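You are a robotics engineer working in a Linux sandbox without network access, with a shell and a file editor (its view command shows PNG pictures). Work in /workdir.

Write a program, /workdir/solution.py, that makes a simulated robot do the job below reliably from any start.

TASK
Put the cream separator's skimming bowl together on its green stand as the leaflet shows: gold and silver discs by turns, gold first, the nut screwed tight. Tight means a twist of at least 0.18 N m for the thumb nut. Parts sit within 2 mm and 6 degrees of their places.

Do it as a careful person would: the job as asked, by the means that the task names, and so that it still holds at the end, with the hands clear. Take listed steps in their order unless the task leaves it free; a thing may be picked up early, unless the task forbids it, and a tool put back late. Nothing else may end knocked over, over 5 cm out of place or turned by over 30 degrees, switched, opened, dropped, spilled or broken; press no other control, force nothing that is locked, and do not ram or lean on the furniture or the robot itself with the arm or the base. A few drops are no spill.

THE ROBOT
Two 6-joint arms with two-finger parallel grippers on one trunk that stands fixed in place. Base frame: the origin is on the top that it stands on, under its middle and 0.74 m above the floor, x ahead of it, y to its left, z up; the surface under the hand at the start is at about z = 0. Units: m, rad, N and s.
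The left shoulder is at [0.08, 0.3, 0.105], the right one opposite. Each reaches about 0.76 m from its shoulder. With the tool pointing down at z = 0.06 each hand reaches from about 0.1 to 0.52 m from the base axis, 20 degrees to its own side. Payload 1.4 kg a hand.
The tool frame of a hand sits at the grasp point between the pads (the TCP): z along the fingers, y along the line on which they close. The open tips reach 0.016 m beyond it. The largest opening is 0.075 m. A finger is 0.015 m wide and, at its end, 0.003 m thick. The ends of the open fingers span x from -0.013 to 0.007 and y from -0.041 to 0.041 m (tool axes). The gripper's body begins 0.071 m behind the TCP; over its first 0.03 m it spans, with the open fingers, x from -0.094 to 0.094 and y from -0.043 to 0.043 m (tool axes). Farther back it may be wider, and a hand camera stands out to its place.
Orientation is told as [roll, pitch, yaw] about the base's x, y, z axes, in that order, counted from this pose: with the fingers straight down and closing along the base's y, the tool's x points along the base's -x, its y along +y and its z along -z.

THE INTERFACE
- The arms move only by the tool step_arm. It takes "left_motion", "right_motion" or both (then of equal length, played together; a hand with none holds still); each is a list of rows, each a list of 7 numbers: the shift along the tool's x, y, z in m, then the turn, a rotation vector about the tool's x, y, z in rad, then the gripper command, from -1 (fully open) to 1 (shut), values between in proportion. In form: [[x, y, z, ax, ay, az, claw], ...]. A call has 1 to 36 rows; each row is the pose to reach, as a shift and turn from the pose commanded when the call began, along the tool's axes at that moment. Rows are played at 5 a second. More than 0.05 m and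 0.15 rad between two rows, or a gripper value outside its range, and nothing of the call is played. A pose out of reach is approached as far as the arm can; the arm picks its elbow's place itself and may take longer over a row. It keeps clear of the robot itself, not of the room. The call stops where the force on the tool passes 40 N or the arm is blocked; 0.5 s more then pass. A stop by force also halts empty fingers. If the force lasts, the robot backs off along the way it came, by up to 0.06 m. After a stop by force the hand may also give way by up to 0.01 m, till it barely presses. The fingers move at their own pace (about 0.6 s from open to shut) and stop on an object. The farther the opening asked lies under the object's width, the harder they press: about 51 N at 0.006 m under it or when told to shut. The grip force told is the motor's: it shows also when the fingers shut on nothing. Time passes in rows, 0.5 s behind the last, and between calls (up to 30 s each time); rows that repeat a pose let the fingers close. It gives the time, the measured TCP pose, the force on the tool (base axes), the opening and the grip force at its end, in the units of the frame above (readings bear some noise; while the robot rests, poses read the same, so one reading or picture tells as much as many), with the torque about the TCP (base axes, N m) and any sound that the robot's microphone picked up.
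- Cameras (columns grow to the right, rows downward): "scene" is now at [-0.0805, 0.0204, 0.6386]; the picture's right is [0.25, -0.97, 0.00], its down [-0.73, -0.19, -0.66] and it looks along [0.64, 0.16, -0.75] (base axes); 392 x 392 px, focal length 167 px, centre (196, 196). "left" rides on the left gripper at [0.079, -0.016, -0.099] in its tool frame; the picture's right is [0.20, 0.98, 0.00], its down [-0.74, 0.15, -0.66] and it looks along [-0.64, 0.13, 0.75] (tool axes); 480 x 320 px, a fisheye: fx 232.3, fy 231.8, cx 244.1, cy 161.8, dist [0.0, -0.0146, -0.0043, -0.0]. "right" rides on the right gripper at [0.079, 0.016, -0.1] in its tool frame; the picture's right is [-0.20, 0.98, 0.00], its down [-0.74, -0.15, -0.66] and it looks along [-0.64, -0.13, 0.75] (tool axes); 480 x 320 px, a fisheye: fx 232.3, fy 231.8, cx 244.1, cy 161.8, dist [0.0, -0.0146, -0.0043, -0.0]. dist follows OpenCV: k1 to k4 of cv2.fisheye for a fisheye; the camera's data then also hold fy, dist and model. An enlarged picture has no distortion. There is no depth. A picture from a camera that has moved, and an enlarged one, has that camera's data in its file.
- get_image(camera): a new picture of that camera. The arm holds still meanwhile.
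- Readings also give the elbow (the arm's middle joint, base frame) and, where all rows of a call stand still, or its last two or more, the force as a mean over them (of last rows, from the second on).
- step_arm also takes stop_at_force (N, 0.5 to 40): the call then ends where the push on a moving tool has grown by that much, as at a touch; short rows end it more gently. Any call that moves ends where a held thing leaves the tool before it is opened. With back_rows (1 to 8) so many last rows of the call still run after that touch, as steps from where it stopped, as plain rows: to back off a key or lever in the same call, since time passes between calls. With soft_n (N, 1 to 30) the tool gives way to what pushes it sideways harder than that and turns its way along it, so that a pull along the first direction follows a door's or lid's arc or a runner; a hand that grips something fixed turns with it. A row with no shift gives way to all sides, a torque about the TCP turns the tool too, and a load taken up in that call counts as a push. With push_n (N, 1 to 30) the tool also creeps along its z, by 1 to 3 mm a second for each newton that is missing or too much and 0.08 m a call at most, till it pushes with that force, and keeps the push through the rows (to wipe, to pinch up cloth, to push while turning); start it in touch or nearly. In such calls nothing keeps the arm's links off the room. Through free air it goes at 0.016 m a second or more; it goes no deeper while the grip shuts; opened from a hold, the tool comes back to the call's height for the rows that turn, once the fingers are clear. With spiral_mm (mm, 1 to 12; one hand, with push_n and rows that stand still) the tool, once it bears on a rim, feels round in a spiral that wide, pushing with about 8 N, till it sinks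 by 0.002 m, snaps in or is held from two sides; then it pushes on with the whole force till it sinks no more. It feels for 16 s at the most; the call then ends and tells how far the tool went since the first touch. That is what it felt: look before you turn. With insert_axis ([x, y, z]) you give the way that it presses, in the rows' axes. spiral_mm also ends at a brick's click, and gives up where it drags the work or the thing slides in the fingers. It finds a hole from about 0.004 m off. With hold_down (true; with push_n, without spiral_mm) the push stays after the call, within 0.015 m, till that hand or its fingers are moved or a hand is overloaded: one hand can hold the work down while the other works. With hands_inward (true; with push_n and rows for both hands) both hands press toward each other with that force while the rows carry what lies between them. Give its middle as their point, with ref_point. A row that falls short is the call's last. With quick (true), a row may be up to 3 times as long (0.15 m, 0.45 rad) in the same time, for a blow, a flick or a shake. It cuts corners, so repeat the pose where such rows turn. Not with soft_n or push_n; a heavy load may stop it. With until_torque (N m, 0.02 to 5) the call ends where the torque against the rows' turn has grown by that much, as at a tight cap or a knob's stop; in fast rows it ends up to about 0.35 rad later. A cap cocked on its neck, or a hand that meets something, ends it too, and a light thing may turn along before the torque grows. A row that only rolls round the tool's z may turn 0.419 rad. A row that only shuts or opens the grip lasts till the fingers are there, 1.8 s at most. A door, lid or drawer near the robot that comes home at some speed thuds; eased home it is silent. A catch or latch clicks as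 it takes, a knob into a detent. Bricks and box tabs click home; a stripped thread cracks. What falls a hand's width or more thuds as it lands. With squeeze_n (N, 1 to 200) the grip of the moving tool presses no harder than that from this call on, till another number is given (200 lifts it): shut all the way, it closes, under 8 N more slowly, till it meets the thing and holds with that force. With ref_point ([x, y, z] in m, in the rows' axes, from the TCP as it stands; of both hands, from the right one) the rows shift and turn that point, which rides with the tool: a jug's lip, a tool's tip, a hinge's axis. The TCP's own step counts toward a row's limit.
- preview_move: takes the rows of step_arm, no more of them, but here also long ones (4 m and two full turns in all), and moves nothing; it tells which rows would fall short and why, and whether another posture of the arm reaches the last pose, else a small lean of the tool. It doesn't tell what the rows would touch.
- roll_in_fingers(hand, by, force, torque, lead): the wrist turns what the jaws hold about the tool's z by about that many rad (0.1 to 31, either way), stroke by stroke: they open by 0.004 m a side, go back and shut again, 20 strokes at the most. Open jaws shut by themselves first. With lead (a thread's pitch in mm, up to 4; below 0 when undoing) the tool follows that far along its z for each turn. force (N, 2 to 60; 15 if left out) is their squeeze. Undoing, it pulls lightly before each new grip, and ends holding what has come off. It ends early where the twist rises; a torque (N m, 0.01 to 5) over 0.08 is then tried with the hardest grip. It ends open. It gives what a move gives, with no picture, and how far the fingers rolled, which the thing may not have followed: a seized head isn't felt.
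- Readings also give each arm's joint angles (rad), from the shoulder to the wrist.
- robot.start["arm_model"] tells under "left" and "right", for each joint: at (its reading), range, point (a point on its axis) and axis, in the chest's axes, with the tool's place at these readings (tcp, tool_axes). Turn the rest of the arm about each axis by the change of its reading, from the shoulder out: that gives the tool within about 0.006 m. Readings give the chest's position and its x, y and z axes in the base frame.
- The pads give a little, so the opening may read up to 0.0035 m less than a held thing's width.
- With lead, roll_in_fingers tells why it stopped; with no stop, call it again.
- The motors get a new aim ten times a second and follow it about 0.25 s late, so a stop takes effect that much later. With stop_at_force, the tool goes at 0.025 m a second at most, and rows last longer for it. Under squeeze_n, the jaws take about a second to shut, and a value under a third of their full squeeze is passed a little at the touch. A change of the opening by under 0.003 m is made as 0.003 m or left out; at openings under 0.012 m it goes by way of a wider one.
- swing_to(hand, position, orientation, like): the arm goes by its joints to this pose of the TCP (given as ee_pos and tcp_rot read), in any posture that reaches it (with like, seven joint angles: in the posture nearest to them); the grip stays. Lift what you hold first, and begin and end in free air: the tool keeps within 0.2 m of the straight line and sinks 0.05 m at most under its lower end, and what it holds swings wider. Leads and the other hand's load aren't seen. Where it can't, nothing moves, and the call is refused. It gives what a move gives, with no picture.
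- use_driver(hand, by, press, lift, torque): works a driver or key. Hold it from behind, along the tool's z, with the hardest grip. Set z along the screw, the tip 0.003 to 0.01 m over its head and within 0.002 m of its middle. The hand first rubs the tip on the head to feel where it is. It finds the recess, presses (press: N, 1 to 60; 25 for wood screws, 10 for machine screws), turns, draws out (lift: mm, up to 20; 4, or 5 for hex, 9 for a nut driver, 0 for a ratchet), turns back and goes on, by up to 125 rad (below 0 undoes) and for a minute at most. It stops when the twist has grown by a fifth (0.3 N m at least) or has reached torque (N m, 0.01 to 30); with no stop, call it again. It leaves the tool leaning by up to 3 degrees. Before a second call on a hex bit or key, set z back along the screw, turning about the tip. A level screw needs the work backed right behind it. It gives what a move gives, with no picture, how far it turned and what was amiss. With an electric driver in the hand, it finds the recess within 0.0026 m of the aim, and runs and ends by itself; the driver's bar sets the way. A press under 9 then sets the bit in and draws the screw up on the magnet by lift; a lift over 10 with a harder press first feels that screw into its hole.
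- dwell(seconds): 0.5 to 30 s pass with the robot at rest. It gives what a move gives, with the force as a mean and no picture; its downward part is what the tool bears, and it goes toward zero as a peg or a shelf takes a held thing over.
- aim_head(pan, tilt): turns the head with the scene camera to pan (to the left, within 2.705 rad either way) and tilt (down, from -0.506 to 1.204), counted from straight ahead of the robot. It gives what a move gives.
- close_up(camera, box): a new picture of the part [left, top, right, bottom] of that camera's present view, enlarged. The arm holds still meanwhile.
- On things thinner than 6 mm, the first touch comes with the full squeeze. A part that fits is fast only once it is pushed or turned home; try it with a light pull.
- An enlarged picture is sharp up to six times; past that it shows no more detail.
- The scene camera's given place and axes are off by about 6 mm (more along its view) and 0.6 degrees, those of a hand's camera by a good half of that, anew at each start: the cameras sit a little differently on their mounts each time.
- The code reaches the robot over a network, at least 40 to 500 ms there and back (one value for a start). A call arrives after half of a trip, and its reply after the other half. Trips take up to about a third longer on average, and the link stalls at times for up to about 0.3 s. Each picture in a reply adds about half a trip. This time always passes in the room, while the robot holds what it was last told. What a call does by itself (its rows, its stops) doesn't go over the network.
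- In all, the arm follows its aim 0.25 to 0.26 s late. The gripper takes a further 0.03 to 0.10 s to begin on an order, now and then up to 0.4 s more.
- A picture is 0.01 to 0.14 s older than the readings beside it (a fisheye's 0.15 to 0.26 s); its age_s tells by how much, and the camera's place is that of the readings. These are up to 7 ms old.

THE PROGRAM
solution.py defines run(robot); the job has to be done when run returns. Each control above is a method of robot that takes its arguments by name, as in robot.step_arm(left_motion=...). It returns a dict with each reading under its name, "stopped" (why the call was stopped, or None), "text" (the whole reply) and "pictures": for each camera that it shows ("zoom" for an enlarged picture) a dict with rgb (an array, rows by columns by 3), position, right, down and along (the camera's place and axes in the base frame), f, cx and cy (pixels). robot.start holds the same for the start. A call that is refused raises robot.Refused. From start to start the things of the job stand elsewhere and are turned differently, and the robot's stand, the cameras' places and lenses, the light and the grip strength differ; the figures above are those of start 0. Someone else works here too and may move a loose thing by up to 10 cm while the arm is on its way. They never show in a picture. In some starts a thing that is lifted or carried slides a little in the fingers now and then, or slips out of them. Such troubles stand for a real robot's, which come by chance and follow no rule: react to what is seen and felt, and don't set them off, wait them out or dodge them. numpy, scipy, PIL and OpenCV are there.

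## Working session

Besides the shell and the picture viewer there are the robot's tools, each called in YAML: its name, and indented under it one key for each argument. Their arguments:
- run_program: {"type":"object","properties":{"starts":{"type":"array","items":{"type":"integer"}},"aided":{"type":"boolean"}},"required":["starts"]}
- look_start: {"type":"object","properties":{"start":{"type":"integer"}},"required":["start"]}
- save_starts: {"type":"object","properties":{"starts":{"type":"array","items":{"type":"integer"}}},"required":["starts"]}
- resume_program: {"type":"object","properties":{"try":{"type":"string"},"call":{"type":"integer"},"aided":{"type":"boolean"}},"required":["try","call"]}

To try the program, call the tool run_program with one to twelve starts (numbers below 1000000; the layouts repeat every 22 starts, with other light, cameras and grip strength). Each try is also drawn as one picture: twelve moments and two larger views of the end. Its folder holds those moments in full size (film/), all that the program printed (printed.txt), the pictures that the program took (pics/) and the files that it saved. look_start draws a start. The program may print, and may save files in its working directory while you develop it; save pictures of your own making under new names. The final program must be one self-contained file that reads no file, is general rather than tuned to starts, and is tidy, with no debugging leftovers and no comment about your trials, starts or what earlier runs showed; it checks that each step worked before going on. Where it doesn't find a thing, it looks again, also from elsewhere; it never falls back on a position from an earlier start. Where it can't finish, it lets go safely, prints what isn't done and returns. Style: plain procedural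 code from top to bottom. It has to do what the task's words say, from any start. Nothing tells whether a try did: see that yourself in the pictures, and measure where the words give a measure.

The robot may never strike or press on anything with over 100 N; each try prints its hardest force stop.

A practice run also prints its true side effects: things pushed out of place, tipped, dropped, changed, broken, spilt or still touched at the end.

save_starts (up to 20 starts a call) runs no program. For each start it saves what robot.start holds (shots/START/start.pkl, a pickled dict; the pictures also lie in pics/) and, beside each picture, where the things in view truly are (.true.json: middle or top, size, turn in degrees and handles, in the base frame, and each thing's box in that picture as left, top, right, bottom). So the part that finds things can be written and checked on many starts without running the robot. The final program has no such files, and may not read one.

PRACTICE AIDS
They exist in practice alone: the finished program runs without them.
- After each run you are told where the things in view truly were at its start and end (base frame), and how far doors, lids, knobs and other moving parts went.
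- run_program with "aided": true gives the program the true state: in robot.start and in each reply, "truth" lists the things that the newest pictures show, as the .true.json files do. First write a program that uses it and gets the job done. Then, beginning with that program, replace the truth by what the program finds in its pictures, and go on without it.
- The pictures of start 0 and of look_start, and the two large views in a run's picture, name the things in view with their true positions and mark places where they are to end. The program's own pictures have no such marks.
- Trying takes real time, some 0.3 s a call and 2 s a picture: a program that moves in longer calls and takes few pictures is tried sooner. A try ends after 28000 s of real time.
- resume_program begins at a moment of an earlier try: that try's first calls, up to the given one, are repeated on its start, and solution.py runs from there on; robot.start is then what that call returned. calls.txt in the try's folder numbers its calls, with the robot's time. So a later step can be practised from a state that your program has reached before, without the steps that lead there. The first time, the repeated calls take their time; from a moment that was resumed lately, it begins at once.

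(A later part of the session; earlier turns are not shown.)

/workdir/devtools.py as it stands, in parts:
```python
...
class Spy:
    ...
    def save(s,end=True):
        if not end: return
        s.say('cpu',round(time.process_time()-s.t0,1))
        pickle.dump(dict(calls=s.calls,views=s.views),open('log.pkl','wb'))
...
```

View /workdir/runs/028_start38/film.png

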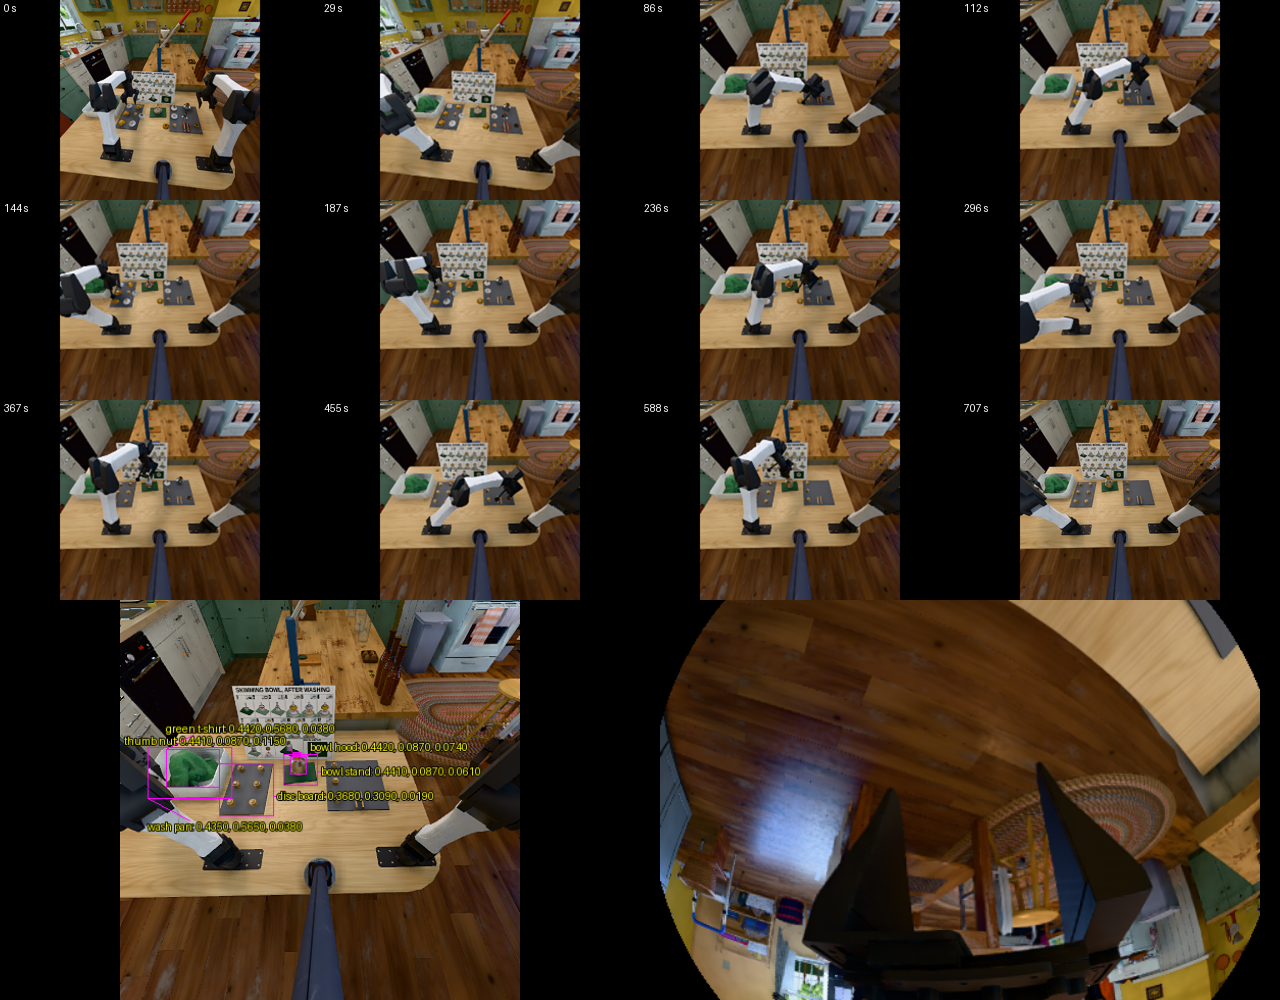

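```bash
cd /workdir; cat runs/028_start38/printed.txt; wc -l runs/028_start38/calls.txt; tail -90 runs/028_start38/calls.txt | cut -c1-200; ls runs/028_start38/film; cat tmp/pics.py
```

```text
Trying again: the nut does not sit on the thread
The bowl is together and its nut is tight.
347 runs/028_start38/calls.txt
258 531.7 s step_arm
259 531.9 s close_up
260 533.5 s step_arm
261 535.4 s step_arm
262 536.9 s step_arm
263 539.8 s step_arm
264 540.0 s close_up
265 542.1 s step_arm
266 542.3 s close_up
267 544.2 s step_arm
268 544.4 s close_up
269 546.8 s step_arm
270 549.9 s step_arm
271 553.2 s step_arm
272 556.3 s step_arm
273 560.1 s step_arm
274 563.3 s step_arm
275 566.6 s step_arm
276 566.8 s close_up
277 570.4 s step_arm
278 573.7 s step_arm
279 576.8 s step_arm
280 580.9 s step_arm
281 584.0 s step_arm
282 587.7 s step_arm
283 590.8 s step_arm
284 594.6 s step_arm
285 597.9 s step_arm
286 601.6 s step_arm
287 601.8 s close_up
288 605.3 s step_arm
289 608.6 s step_arm
290 611.7 s step_arm
291 615.6 s step_arm
292 618.7 s step_arm
293 623.3 s step_arm
294 626.4 s step_arm
295 630.5 s step_arm
296 633.8 s step_arm
297 637.5 s step_arm
298 637.7 s close_up
299 641.4 s step_arm
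300 645.3 s step_arm
301 648.4 s step_arm
302 652.5 s step_arm
303 652.9 s close_up
304 655.7 s step_arm
305 656.8 s step_arm
306 657.9 s step_arm
307 659.0 s step_arm
308 660.1 s step_arm
309 661.2 s step_arm
310 662.3 s step_arm
311 663.4 s step_arm
312 664.5 s step_arm
313 665.6 s step_arm
314 667.0 s step_arm
315 668.1 s step_arm
316 669.2 s step_arm
317 670.3 s step_arm
318 671.4 s step_arm
319 672.5 s step_arm
320 673.6 s step_arm
321 674.7 s step_arm
322 675.8 s step_arm
323 676.9 s step_arm
324 678.0 s step_arm
325 679.1 s step_arm
326 680.2 s step_arm
327 682.1 s step_arm
328 683.2 s step_arm
329 684.3 s step_arm
330 685.4 s step_arm
331 686.5 s step_arm
332 687.6 s step_arm
333 688.7 s step_arm
334 689.8 s step_arm
335 690.9 s step_arm
336 692.0 s step_arm
337 693.1 s step_arm
338 694.2 s step_arm
339 695.3 s step_arm
340 696.4 s step_arm
341 697.5 s step_arm
342 698.6 s step_arm
343 699.7 s step_arm
344 700.8 s step_arm
345 702.4 s step_arm
346 702.6 s close_up
347 707.3 s step_arm
00_0s.png
01_29s.png
02_86s.png
03_112s.png
04_144s.png
05_187s.png
06_236s.png
07_296s.png
08_367s.png
09_455s.png
10_588s.png
11_707s.png
import sys,glob,re,json
from PIL import Image, ImageDraw
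# pics.py RUN cols size calls...  : montage of the close-ups of these calls (ranges a-b), hand cameras only unless 'h' given
run,cols,size=sys.argv[1],int(sys.argv[2]),int(sys.argv[3])
def pic_calls(run):
    calls=[l.split() for l in open(f'runs/{run}/calls.txt')]
    cu=[(int(c[0]),float(c[1])) for c in calls if c[3]=='close_up']
    files=sorted(glob.glob(f'runs/{run}/pics/*_zoom.png'))
    assert len(cu)==len(files),(len(cu),len(files))
    return {c:(f,t) for (c,t),f in zip(cu,files)}
m=pic_calls(run); want=[]
for a in sys.argv[4:]:
    if a=='h': continue
    lo,_,hi=a.partition('-'); want+=[c for c in range(int(lo),int(hi or lo)+1) if c in m]
ims=[]
for c in want:
    f,t=m[c]; j=json.load(open(f[:-3]+'json'))
    if j['position'][2]>0.5 and 'h' not in sys.argv: continue
    im=Image.open(f).convert('RGB').resize((size,size),Image.LANCZOS); ImageDraw.Draw(im).text((3,3),f'{c} {t}s',fill=(255,255,0)); ims.append(im)
M=Image.new('RGB',(size*cols,size*((len(ims)+cols-1)//cols)))
for k,i in enumerate(ims): M.paste(i,((k%cols)*size,(k//cols)*size))
M.save('tmp/a.png'); print(len(ims))
```

```bash
cd /workdir; ls -la src; cat src/g_steps.py
```

```text
total 104
drwxr-xr-x 2 agent agent  4096 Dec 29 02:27 .
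drwxr-xr-x 9 agent agent  4096 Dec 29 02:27 ..
-rw-r--r-- 1 agent agent  4134 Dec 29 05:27 a_head.py
-rw-r--r-- 1 agent agent 10067 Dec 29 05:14 b_geom.py
-rw-r--r-- 1 agent agent  8799 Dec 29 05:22 c_vis.py
-rw-r--r-- 1 agent agent  7133 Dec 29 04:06 d_look.py
-rw-r--r-- 1 agent agent 15994 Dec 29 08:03 e_survey.py
-rw-r--r-- 1 agent agent 11196 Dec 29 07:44 f_plan.py
-rw-r--r-- 1 agent agent 16729 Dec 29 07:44 g_steps.py
-rw-r--r-- 1 agent agent  7705 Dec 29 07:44 h_run.py


# ---------------------------------------------------------------- taking a part and putting it on

# How each kind of part goes on: the heights at which it is lined up, each with the miss allowed there, the height of
# its hole, the height by which that is threaded, and how far over its seat it is let go.
FITS = {
    "ring": {"stops": ((OVER_SPINDLE, 0.006), (0.053, 0.001)), "hole": 0.0, "threaded": None, "drop": 0.006},
    "distributor": {"stops": ((OVER_SPINDLE, 0.0015),), "hole": 0.013, "threaded": 0.098, "drop": 0.005},
    "disc": {"stops": ((OVER_SPINDLE, 0.005), (0.094, 0.0018)), "hole": 0.014, "threaded": None, "drop": 0.01},
    "divider": {"stops": ((OVER_SPINDLE, 0.005), (0.096, 0.0015)), "hole": 0.014, "threaded": None, "drop": 0.003},
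    "hood": {"stops": ((OVER_SPINDLE, 0.004), (0.085, 0.0012)), "hole": 0.06, "threaded": None, "drop": -0.002},
    "nut": {"stops": ((OVER_SPINDLE - 0.002, 0.0012),), "hole": 0.0, "threaded": None, "drop": 0.0},
}


def assembly(stand, placed):
    """The stand with what shows of the parts that are on it, as one body."""
    kinds, gap = [kind for kind, _ in placed], [(np.nan, np.nan, 0)]
    shown = placed[kinds.index("hood"):] if "hood" in kinds else placed[1:-1][:1] + placed[-1:]
    shape = list(PROFILES["stand"])
    for kind, height in shown:
        shape += gap + [(r, z + height * 1e3, weight) for r, z, weight in PROFILES[kind]]
    discs = [height * 1e3 for kind, height in placed if kind in ("disc", "divider")]
    if len(discs) > 1 and "hood" not in kinds:
        shape += gap + [(0, discs[0], 0), (26.9, discs[0], 0), (26.9, discs[-1], 0), (0, discs[-1], 0)]
    return dict(stand, shape=shape)


def holds(arm):
    """Whether the fingers are closed on something as wide as the part that they should hold."""
    width = arm["held"]["grip"]["width"]
    return max(0.0015, width - 0.0045) < arm["width"] < width + 0.002 and arm["force"] > 5


def check_hold(arm):
    require(holds(arm), f"the {arm['held']['kind']} is not between the fingers")


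def shut(robot, arm, squeeze):
    set_fingers(robot, arm, 0.0, squeeze_n=squeeze)
    if not holds(arm):
        set_fingers(robot, arm, 0.0)
    trace("shut", arm)  #dev
    check_hold(arm)


def grasp(robot, arm, part, found, grip):
    """Shuts the fingers on the part where it was found, which centres it between them."""
    arm["held"] = in_hand(tool_pose(arm), found, part, grip)
    arm["held"]["foot"][1] = grip["aside"]
    shut(robot, arm, grip["squeeze"])


def sight_part(robot, arm, scene, part, guess, reach):
    """Finds the part with the hand's camera, and gives its pose."""
    view = look(robot, arm, [guess], 12 + reach * 1500)
    found = find_body(view, guess, (), reach, ANY_TILT) if reach > 0.01 else find_nearby(view, guess, ())
    others = [dict(other, foot=other["foot"] + found["foot"] - part["foot"]) for other in scene["parts"] + scene["pegs"]
              if other is not part and 0.02 < apart(other, part) < 0.1]
    found = best_fit([found, fit_body(view, found, others, 2.5)])
    trace("sight", arm, view, [found], guess=guess)  #dev
    require(found["score"] > 0.55 and metal_of(view, found) == part["metal"], f"the {part['kind']} is not where it was")
    return learn_offsets(arm, found, (*part["foot"][:2], part["foot"][2] if tilt_of(part) == 0 else None))


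def take(robot, arm, scene, part, grip):
    """Comes down on the part and grips it."""
    top = SPINDLE_TOP if apart(part, scene["stand"]) < 0.03 else surface_points(part)[:, 2].max() + 0.018
    hover = max(0.045, top - carried(grip_pose(part, grip), CORNER)[2])
    arm["opening"] = grip["opening"]
    found, over = part, TRAVEL_HEIGHT
    # An arm whose readings have not been corrected yet looks from higher up first.
    for height in [hover + 0.045] * (not arm["sightings"]) + [hover]:
        travel(robot, arm, raised(arm, shifted(grip_pose(found, grip), UP * height), 0.0), over)
        found, over = sight_part(robot, arm, scene, part, found, 0.03 if arm["sightings"] else 0.04), 0.0
    require(np.linalg.norm(found["axis"] - part["axis"]) < 0.3, f"the {part['kind']} does not lie as it did")
    above, near = (shifted(grip_pose(found, grip), UP * height) for height in (hover, 0.012))
    settle_at(robot, arm, near, [raised(arm, pose, 0.0) for pose in [above] + upright_line(above, near, 0.02)[:-1]])
    for looks_left in (3, 2, 1, 0):
        found = sight_part(robot, arm, scene, part, found, 0.006)
        goal = grip_pose(found, grip)
        miss = (goal - tool_pose(arm))[:2, 3]
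        trace("miss", arm, miss=miss * 1e3, roll=step_between(goal, tool_pose(arm))[3:] * 1e3)  #dev
        if np.linalg.norm(miss) < 0.002 or not looks_left:
            break
        settle_at(robot, arm, shifted(goal, UP * 0.012))
    move(robot, arm, upright_line(tool_pose(arm), shifted(goal, -UP * grip["press"]), 0.006))
    trace("down", arm, err=step_between(goal, tool_pose(arm)) * 1e3)  #dev
    grasp(robot, arm, part, found, grip)


def withdraw(robot, arm):
    """Opens the fingers in free air, draws them straight back and takes the arm aside."""
    arm["held"], here = None, tool_pose(arm)
    with suppress(Trouble):
        set_fingers(robot, arm, min(WIDEST, arm["width"] + 0.015))
    move(robot, arm, [shifted(here, -0.05 * here[:3, 2])], 0.03)
    park(robot, arm)


def hand_over(robot, giver, taker, scene, lowest):
    """Holds a fallen part up with its top toward the other hand, which takes hold of it."""
    rise(robot, giver, 0.04)
    pose, grip = plan_meeting(giver, taker, scene, lowest)
    travel(robot, giver, pose, 0.2)
    check_hold(giver)
    part = found = moved(tool_pose(giver), giver["held"])
    taker["opening"], taker["lag"] = grip["opening"], USUAL_LAG
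    try:
        for back, reach in ((0.1, 0.04), (0.06, 0.015), (0.012, 0.006)):
            settle_at(robot, taker, shifted(grip_pose(found, grip), found["axis"] * back))
            found = sight_part(robot, taker, scene, part, found, reach)
        move(robot, taker, [grip_pose(found, grip)], 0.006)
        trace("down", taker, err=step_between(grip_pose(found, grip), tool_pose(taker)) * 1e3)  #dev
        grasp(robot, taker, part["source"], found, grip)
    except Trouble:
        again(withdraw, robot, taker)
        raise


def sight_both(robot, arm, scene):
    """Finds the held part and the stand in one picture, and gives both."""
    kind, reach = arm["held"]["kind"], 0.008 if arm["stand"]["sighted"] else 0.03
    check_hold(arm)
    guess = assembly(arm["stand"], scene["placed"])
    view = look(robot, arm, [moved(tool_pose(arm), arm["held"]), guess], 6 + reach * 700)
    part = find_nearby(view, moved(tool_pose(arm), arm["held"]), [guess])
    stand = find_body(view, guess, [part], reach, tilt=0.05)
    if stand["score"] < 0.55:
        stand = best_fit([stand, find_body(view, guess, [part], 0.03, tilt=0.05)])
    trace("both", arm, view, [part, stand], guess=guess)  #dev
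    require(part["score"] > 0.42, f"the {kind} is not to be seen in the fingers")
    arm["held"], arm["stand"]["sighted"] = moved(np.linalg.inv(tool_pose(arm)), part), False
    require(stand["score"] > 0.42, "the stand is not where it was")
    stand = learn_offsets(arm, stand, (*scene["stand"]["foot"][:2], 0.0))
    return moved(tool_pose(arm), arm["held"]), stand


def line_up(robot, arm, scene, yaw, height, tolerance):
    """Brings the held part in line with the spindle at this height."""
    hole = FITS[arm["held"]["kind"]]["hole"]
    for looks in range(8):
        part, stand = sight_both(robot, arm, scene)
        meeting = min(height + hole, SPINDLE_TOP)
        arm["stand"] = dict(stand, foot=stand["foot"] + (stand["axis"] - UP) * meeting, axis=UP, sighted=True)
        miss = part["foot"] + (part["axis"] - UP) * hole - arm["stand"]["foot"]
        trace("line up", arm, miss=miss * 1e3, tilt=np.degrees(part["axis"][:2]), foot=arm["held"]["foot"] * 1e3)  #dev
        slack = 1 + 0.2 * max(0, looks - 2)
        if np.linalg.norm(miss[:2]) < tolerance * slack and tilt_of(part) < 0.035 * slack:
            return
        goal = placing_pose(arm["held"], arm["stand"], yaw, height)
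        require(joint_room(arm, shifted(goal, 0.007 * UP)) > 0, f"the {part['kind']} has turned in the fingers")
        settle_at(robot, arm, goal)
    raise Trouble(f"the {part['kind']} does not come in line with the spindle")


def bring(robot, arm, scene, lowest):
    """Lifts the held part, carries it to the spindle and lines it up; gives the yaw that it goes on with."""
    rise(robot, arm, 0.04)
    check_hold(arm)
    yaw, _ = plan_placing(arm, scene, arm["held"], lowest)
    for height, tolerance in FITS[arm["held"]["kind"]]["stops"]:
        goal = placing_pose(arm["held"], arm["stand"], yaw, height)
        if height > SPINDLE_TOP:
            goal = raised(arm, goal, goal[2, 3] + (0.002 if arm["stand"]["sighted"] else 0.012))
            travel(robot, arm, goal, goal[2, 3])
        else:
            settle_at(robot, arm, goal, upright_line(tool_pose(arm), goal, 0.012)[:-1])
        line_up(robot, arm, scene, yaw, height, tolerance)
    return yaw


def lower(robot, arm, yaw, height, stride):
    """Takes the held part straight down to this height; where it bears on an edge, feels round for the way in."""
    goal = placing_pose(arm["held"], arm["stand"], yaw, height)
    move(robot, arm, upright_line(tool_pose(arm), goal, stride))
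    trace("lowered", arm, err=(tool_pose(arm) - goal)[:3, 3] * 1e3)  #dev
    for radius in (0.003, 0.006):
        if tool_pose(arm)[2, 3] > goal[2, 3] + 0.005:
            circle = [shifted(goal, radius * np.array([np.cos(a), np.sin(a), 0])) for a in np.linspace(0, 2 * np.pi, 9)]
            move(robot, arm, circle + [goal])
            trace("wiggled", arm, err=(tool_pose(arm) - goal)[:3, 3] * 1e3)  #dev
    require(tool_pose(arm)[2, 3] < goal[2, 3] + 0.012, f"the {arm['held']['kind']} does not go down")


def let_go(robot, arm):
    set_fingers(robot, arm, min(WIDEST, arm["held"]["grip"]["width"] + 0.01))
    arm["held"] = None
    rise(robot, arm, 0.04)


def put_on(robot, arm, scene, seat):
    """Takes the held part down the spindle, to its seat or a little over it."""
    rules = FITS[arm["held"]["kind"]]
    yaw = bring(robot, arm, scene, seat + rules["drop"])
    if rules["threaded"]:
        lower(robot, arm, yaw, rules["threaded"], 0.005)
    lower(robot, arm, yaw, seat + rules["drop"], 0.007)


def find_caught(view, kind, stand):
    """A part that has caught on the spindle's tip, where it hides some of the stand's edges; None if there is none."""
    tip = stand["foot"] + stand["axis"] * (SPINDLE_TOP - 0.005)
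    guesses = [guess for tilt in np.arange(0, 1.3, 0.25) for axis in leaning(UP, tilt, 12)
               for guess in likely_shifts(view, make_body(kind, tip - axis * FITS[kind]["hole"], axis), [stand], 0.012, 1)]
    guesses.sort(key=lambda guess: -guess["rough"])
    part = best_fit([find_body(view, guess, [stand], 0.008, (0, 0.15)) for guess in guesses[:6]] + [{"score": 0.0}])
    if part["score"] < LEAST_SCORE[kind]:
        return None
    behind, bare = (fit_body(view, stand, others, 2.5, 0.001, 0.01)["score"] for others in ([part], []))
    return part if behind > bare + 0.05 else None


def sight_on_stand(robot, arm, scene, kind, height):
    """Finds a part at about this height on the stand; gives its pose over the stand's foot, and its metal."""
    stand = assembly(arm["stand"], scene["placed"])
    view = look(robot, arm, [stand, make_body(kind, stand["foot"] + UP * height)], 12)
    both = find_body(view, assembly(arm["stand"], scene["placed"] + [(kind, height)]), (), 0.008, tilt=0.05)
    part = make_body(kind, both["foot"] + both["axis"] * height, both["axis"])
    stand = refine_body(view, dict(stand, foot=both["foot"], axis=both["axis"]), [part], 0.002, 0.02)
    part = refine_body(view, part, [stand])
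    if part["score"] < 0.55:
        guesses = [dict(part, foot=stand["foot"] + stand["axis"] * z) for z in np.arange(height, SPINDLE_TOP, 0.015)]
        part = best_fit([part] + [find_body(view, guess, [stand], 0.012, ANY_TILT) for guess in guesses])
    if part["score"] < 0.55 or (part["foot"] - stand["foot"]) @ stand["axis"] < height - 0.002:
        part = find_caught(view, kind, stand) or part
    to_stand = np.linalg.inv(make_pose(stand["foot"], frame_about(stand["axis"], [1, 0, 0])))
    found = moved(to_stand, part)
    if kind == "nut":
        # The distance of so small a part is uncertain; the spindle that it is on tells it.
        ray = unit(found["foot"] + UP * 0.007 - carried(to_stand, view["eye"]))
        found["foot"] = found["foot"] - ray * np.clip(found["foot"][:2] @ ray[:2] / (ray[:2] @ ray[:2]), -0.005, 0.005)
    trace("on stand", arm, view, [part, stand], foot=(found["foot"] - UP * height) * 1e3, tilt=np.degrees(found["axis"][:2]), metal=str(metal_of(view, part)))  #dev
    return dict(found, metal=metal_of(view, part))


def is_seated(found, metal, seat):
    return found["score"] > 0.5 and found["metal"] == metal and tilt_of(found) < 0.08 and np.linalg.norm(found["foot"] - UP * seat) < 0.0023


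# ---------------------------------------------------------------- screwing the nut on

# A light grip, which slips before it does harm; the rise in torque that ends a stroke; the most that the wrist reads
# on a nut that runs freely; and the reading that the nut is tightened to: the 0.18 N m asked for, the wrist's friction
# and a good margin.
LIGHT_GRIP = 0.0265
RUNNING_TORQUE = 0.2
FREE_READING = 0.15
TIGHT_READING = 0.5


def yaw_of(arm):
    pose = tool_pose(arm)
    return np.arctan2(-pose[0, 1], pose[1, 1])


def swing(robot, arm, start, end, height, wait=0, **options):
    """After waiting some rows for the fingers, swings the hand about the spindle; tells whether the torque ended that."""
    yaws = [start] * wait + list(np.linspace(start, end, int(abs(end - start) / 0.26) + 2)[1:])
    return move(robot, arm, [placing_pose(arm["held"], arm["stand"], yaw, height) for yaw in yaws], 0.1, quick=True, **options)


def start_nut(robot, arm, scene, seat):
    """Sets the held nut on the spindle's tip and gives it a first turn."""
    yaw = bring(robot, arm, scene, seat)
    move(robot, arm, upright_line(tool_pose(arm), placing_pose(arm["held"], arm["stand"], yaw, THREAD_TOP - 0.005), 0.005))
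    require(is_seated(sight_on_stand(robot, arm, scene, "nut", THREAD_TOP), None, THREAD_TOP), "the nut does not sit on the thread")
    swing(robot, arm, yaw, turning_range(arm, arm["stand"], arm["held"])[0], THREAD_TOP - 0.004, until_torque=RUNNING_TORQUE)


def run_down(robot, arm, scene, height, seat):
    """Turns the nut down the thread stroke by stroke, looking how far it has come, and tightens it on its seat."""
    (low, high), stops = turning_range(arm, arm["stand"], arm["held"]), 0
    for stroke in range(int(16 * np.pi / max(high - low, 0.5)) + 6):
        arm["opening"] = 0.05
        swing(robot, arm, yaw_of(arm), high, height, 1, squeeze_n=200)
        arm["opening"] = LIGHT_GRIP
        stopped = swing(robot, arm, high, low, height - 0.001, 2, until_torque=RUNNING_TORQUE)
        check_hold(arm)
        height = max(seat, height - THREAD_PITCH * (high - yaw_of(arm)) / (2 * np.pi))
        trace("stroke", arm, height=height * 1e3, yaw=np.degrees(yaw_of(arm)), nut=robot.nut())  #dev
        if stopped or stroke % 5 == 2 or height == seat:
            nut = sight_on_stand(robot, arm, scene, "nut", height)
            height = nut["foot"][2] if nut["score"] > 0.5 else height
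        if height < seat + (0.0012 if stopped else 0.0001) and tighten(robot, arm, (low + high) / 2, seat):
            return
        stops = stops + 1 if stopped and yaw_of(arm) > high - 0.6 else 0
        require(stops < 4, "the nut jams on the thread")
    raise Trouble("the nut does not run down")


def tighten(robot, arm, middle, seat):
    """Turns the nut on in small steps with the hardest grip, till it stands the full torque; False if it runs freely."""
    for _ in range(5):
        yaw, arm["opening"] = middle + 0.35, 0.05
        swing(robot, arm, yaw_of(arm), yaw, seat, 1)
        shut(robot, arm, 200)
        torque, firm = 0.0, 0
        while firm < 2 and yaw > middle - 0.45:
            yaw -= np.clip((TIGHT_READING - torque) / 6 + 0.01, 0.01, 0.08)
            move(robot, arm, [placing_pose(arm["held"], arm["stand"], yaw, seat)])
            torque = arm["torque"]
            firm += torque > TIGHT_READING
            trace("tighten", arm, aim=np.degrees(yaw), yaw=np.degrees(yaw_of(arm)), nut=robot.nut())  #dev
        if firm or torque < FREE_READING:
            return firm > 0
    raise Trouble("the nut does not come tight")
```

```bash
cd /workdir; cat src/h_run.py; python tmp/pics.py 028_start38 6 210 200-347; sed -n 215,262p runs/028_start38/calls.txt | tr '\n' ';'
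```

```text
# ---------------------------------------------------------------- the job

def free_spot(arm, scene):
    """The tool's pose that stands the held part on the nearest free, level spot."""
    held, choices = arm["held"], []
    things = [thing for thing in scene["parts"] if thing is not held["source"]] + scene["pegs"] + [scene["stand"]]
    for x, y in itertools.product(np.arange(0.2, 0.5, 0.02), np.arange(-0.34, 0.35, 0.02)):
        spot = resting(scene, make_body(held["kind"], [x, y, 0]))
        free = min([abs(beyond(block, spot["foot"][:2])) for block in scene["blocks"]] + [room_at(scene, spot["foot"]) - 0.03]
                   + [apart(thing, spot) - radius_of(thing) - 0.01 for thing in things]) - radius_of(held)
        goal = placing_pose(held, spot, outward_yaw(arm, spot["foot"]), -0.001)
        room = min(joint_room(arm, goal), joint_room(arm, shifted(goal, UP * 0.05)))
        choices.append((min(free / 0.03, room / 0.2, 1) - np.linalg.norm((goal - tool_pose(arm))[:2, 3]), goal))
    return max(choices, key=lambda choice: choice[0])[1]


def set_down(robot, arm, scene):
    """Puts the held part down; one that is held by its foot goes back to where it lay."""
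    held = arm["held"]
    goal = grip_pose(held["source"], held["grip"]) if held["grip"]["at_foot"] else free_spot(arm, scene)
    travel(robot, arm, shifted(goal, UP * 0.04), OVER_SPINDLE + 0.04)
    move(robot, arm, upright_line(tool_pose(arm), goal, 0.006))
    let_go(robot, arm)


def over_stand(arm):
    """The height of the held part if it is on the spindle or over it, else None."""
    part = moved(tool_pose(arm), arm["held"])
    return part["foot"][2] if apart(part, arm["stand"]) < 0.03 else None


def free_hand(robot, arms, arm, scene):
    """Leaves the hand empty and above the work, whatever it was doing. A nut that is on its thread stays there."""
    if arm["held"] is not None and holds(arm):
        height = over_stand(arm)
        if height is None or arm["held"]["kind"] != "nut" or height > THREAD_TOP - 0.001:
            rise(robot, arm, 0.02 if height is None else max(0.0, OVER_SPINDLE + 0.005 - height))
            if not arm["stand"]["sighted"]:
                survey(robot, arms, scene)
            set_down(robot, arm, scene)
            return
    arm["held"] = None
    if tool_pose(arm)[2, 3] < TRAVEL_HEIGHT:
        set_fingers(robot, arm, min(WIDEST, max(arm["opening"], arm["width"] + 0.012)))
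        rise(robot, arm, 0.04)


def inspect(robot, arm, scene, kind, seat):
    """Looks at the stand afresh, from a little to one side."""
    yaw = outward_yaw(arm, arm["stand"]["foot"]) + 0.3 * SIDE[arm["hand"]]
    arm["opening"] = WIDEST
    travel(robot, arm, raised(arm, make_pose(arm["stand"]["foot"] + UP * OVER_SPINDLE, tool_axes(yaw, 0.3)), 0.0))
    return sight_on_stand(robot, arm, scene, kind, seat)


def find_parts(robot, arms, scene, kind, metal):
    """The parts of this sort; where none is known, looks with the head and then with the hands."""
    if not alike(scene["parts"], kind, metal):
        survey(robot, arms, scene)
    if not alike(scene["parts"], kind, metal):
        search_from_above(robot, arms, scene, kind, metal)
    require(alike(scene["parts"], kind, metal), f"no {metal + ' ' if metal else ''}{kind} is to be found")
    return alike(scene["parts"], kind, metal)


def choose(arms, scene, parts, seat):
    """The part that is best to take, with the hand and the grip for it; a hand that is at work already is preferred."""
    kind = parts[0]["kind"]
    plans = [(*plan_grip(arm, scene, part, seat + FITS[kind]["drop"]), arm, part) for part in parts for arm in arms]
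    grip, merit, arm, part = max(plans, key=lambda plan: plan[1] + 0.2 * (tool_pose(plan[2])[0, 3] > 0.3))
    trace("PART", arm, kind=f"{kind} {part['metal']}", foot=part["foot"] * 1e3, tilt=np.degrees(tilt_of(part)), grip=np.r_[np.degrees([grip["yaw"], np.arctan2(grip["tool"][0, 2], -grip["tool"][2, 2])]), carried(grip["tool"], CORNER)[2] * 1e3, grip["aside"] * 1e3] if grip else 0, merit=merit)  #dev
    return arm, part, grip if merit > LEAST_MERIT else None


def fit_part(robot, arm, scene, part, seat):
    """Puts the held part on; screws the nut tight."""
    if part["kind"] != "nut":
        put_on(robot, arm, scene, seat)
    elif apart(part, scene["stand"]) < 0.01 and not is_fallen(part):
        run_down(robot, arm, scene, part["foot"][2], seat)
    else:
        start_nut(robot, arm, scene, seat)
        run_down(robot, arm, scene, THREAD_TOP, seat)
    let_go(robot, arm)


def again(action, *arguments):
    """Does something that a mishap may cut short, beginning anew up to twice."""
    for tries_left in (2, 1, 0):
        try:
            return action(*arguments)
        except Trouble as trouble:
            trace("TROUBLE", text=f"in {action.__name__}: {trouble}")  #dev
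            require(tries_left, str(trouble))


def do_step(robot, arms, scene, kind, metal, seat):
    """Gets one part onto its seat; after a mishap, looks where it has got to and tries anew."""
    astray = []
    for _ in range(8):
        arm, part, grip = choose(arms, scene, astray or again(find_parts, robot, arms, scene, kind, metal), seat)
        other = arms[arm is arms[0]]
        again(park, robot, other)
        try:
            require(grip, f"there is no room to grip the {kind}")
            take(robot, arm, scene, part, grip)
            if grip["at_foot"]:
                hand_over(robot, arm, other, scene, seat + FITS[kind]["drop"])
                arm, other = other, arm
                again(withdraw, robot, other)
            fit_part(robot, arm, scene, part, seat)
            found, finished = sight_on_stand(robot, arm, scene, kind, seat), True
        except Trouble as trouble:
            print(f"Trying again: {trouble}")
            trace("TROUBLE", arm, text=str(trouble))  #dev
            near_stand = apart({"foot": tool_pose(arm)[:3, 3]}, arm["stand"]) < 0.1
            again(free_hand, robot, arms, arm, scene)
            found, finished = {"score": 0.0} if near_stand or astray else None, False
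        if found and not is_seated(found, metal, seat):
            found = again(inspect, robot, arm, scene, kind, seat)
        if found and is_seated(found, metal, seat) and (finished or kind != "nut"):
            scene["parts"] = [thing for thing in scene["parts"] if thing is not part]
            return
        scene["failures"].append((part, arm["hand"], grip["yaw"] if grip else 0.0))
        on_stand = found and found["score"] > LEAST_SCORE[kind] and found["metal"] == metal and found["foot"][2] > seat - 0.002
        astray = [dict(found, foot=found["foot"] + scene["stand"]["foot"])] if on_stand else []
        scene["parts"] = [thing for thing in scene["parts"] if astray and thing is not part]
    raise Trouble(f"the {kind} does not go on")


def run(robot):
    arms, scene = [make_arm(robot, hand) for hand in SIDE], {"placed": [], "parts": [], "failures": []}
    try:
        for arm in arms:
            again(calibrate_camera, robot, arm)
            again(park, robot, arm)
        for kind, metal, seat in STEPS:
            do_step(robot, arms, scene, kind, metal, seat)
            scene["placed"].append((kind, seat))
        print("The bowl is together and its nut is tight.")
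    except (Trouble, robot.Refused) as trouble:
        print(f"Stopped: {trouble}. Not done:", ", ".join(kind for kind, _, _ in STEPS[len(scene["placed"]):]))
    for arm in arms:
        try:
            again(free_hand, robot, arms, arm, scene)
            again(park, robot, arm)
        except Trouble as trouble:
            print(f"The {arm['hand']} hand could not be taken aside: {trouble}")
27
215 429.4 s close_up;216 431.5 s step_arm;217 431.7 s close_up;218 433.8 s step_arm;219 434.0 s close_up;220 436.7 s step_arm;221 437.8 s step_arm;222 439.4 s step_arm;223 439.6 s close_up;224 446.8 s step_arm;225 454.8 s step_arm;226 455.9 s step_arm;227 456.2 s close_up;228 460.0 s step_arm;229 460.2 s close_up;230 461.7 s step_arm;231 463.4 s step_arm;232 464.9 s step_arm;233 469.1 s step_arm;234 469.3 s close_up;235 471.4 s step_arm;236 471.6 s close_up;237 473.6 s step_arm;238 473.8 s close_up;239 475.7 s step_arm;240 475.9 s close_up;241 477.9 s step_arm;242 481.6 s step_arm;243 483.9 s step_arm;244 485.8 s step_arm;245 487.3 s step_arm;246 490.8 s step_arm;247 491.1 s close_up;248 498.1 s step_arm;249 499.4 s aim_head;250 499.6 s close_up;251 499.9 s close_up;252 500.2 s close_up;253 500.5 s close_up;254 500.8 s close_up;255 501.1 s close_up;256 528.3 s step_arm;257 528.5 s close_up;258 531.7 s step_arm;259 531.9 s close_up;260 533.5 s step_arm;261 535.4 s step_arm;262 536.9 s step_arm;
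```

View /workdir/tmp/a.png

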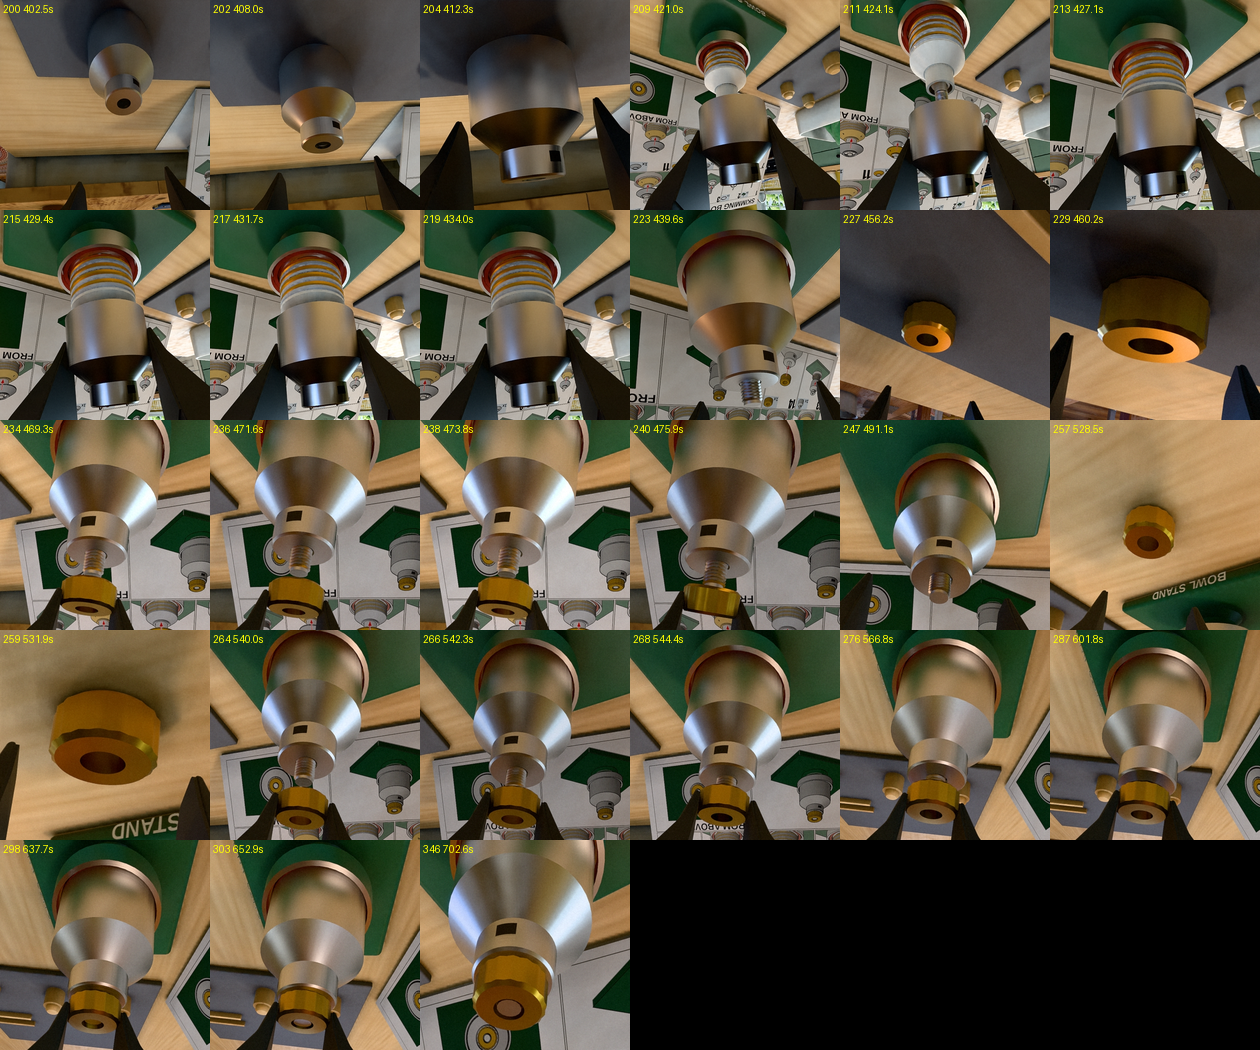

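```bash
cd /workdir; python - <<'E'
from PIL import Image, ImageDraw
import glob
fs=sorted(glob.glob('runs/028_start38/film/*.png'))
ims=[Image.open(f).convert('RGB') for f in fs]
print(ims[0].size)
W,H=ims[0].size
M=Image.new('RGB',(4*320,3*320))
for k,(f,i) in enumerate(zip(fs,ims)):
    c=i.crop((int(W*.3),int(H*.25),int(W*.65),int(H*.6))).resize((320,320),Image.LANCZOS)
    d=ImageDraw.Draw(c); d.text((3,3),f.split('/')[-1],fill=(255,255,0))
    M.paste(c,((k%4)*320,(k//4)*320))
M.save('tmp/b.png')
E
python tmp/pics.py 028_start38 7 180 1-130
```

```text
(640, 400)
44
```

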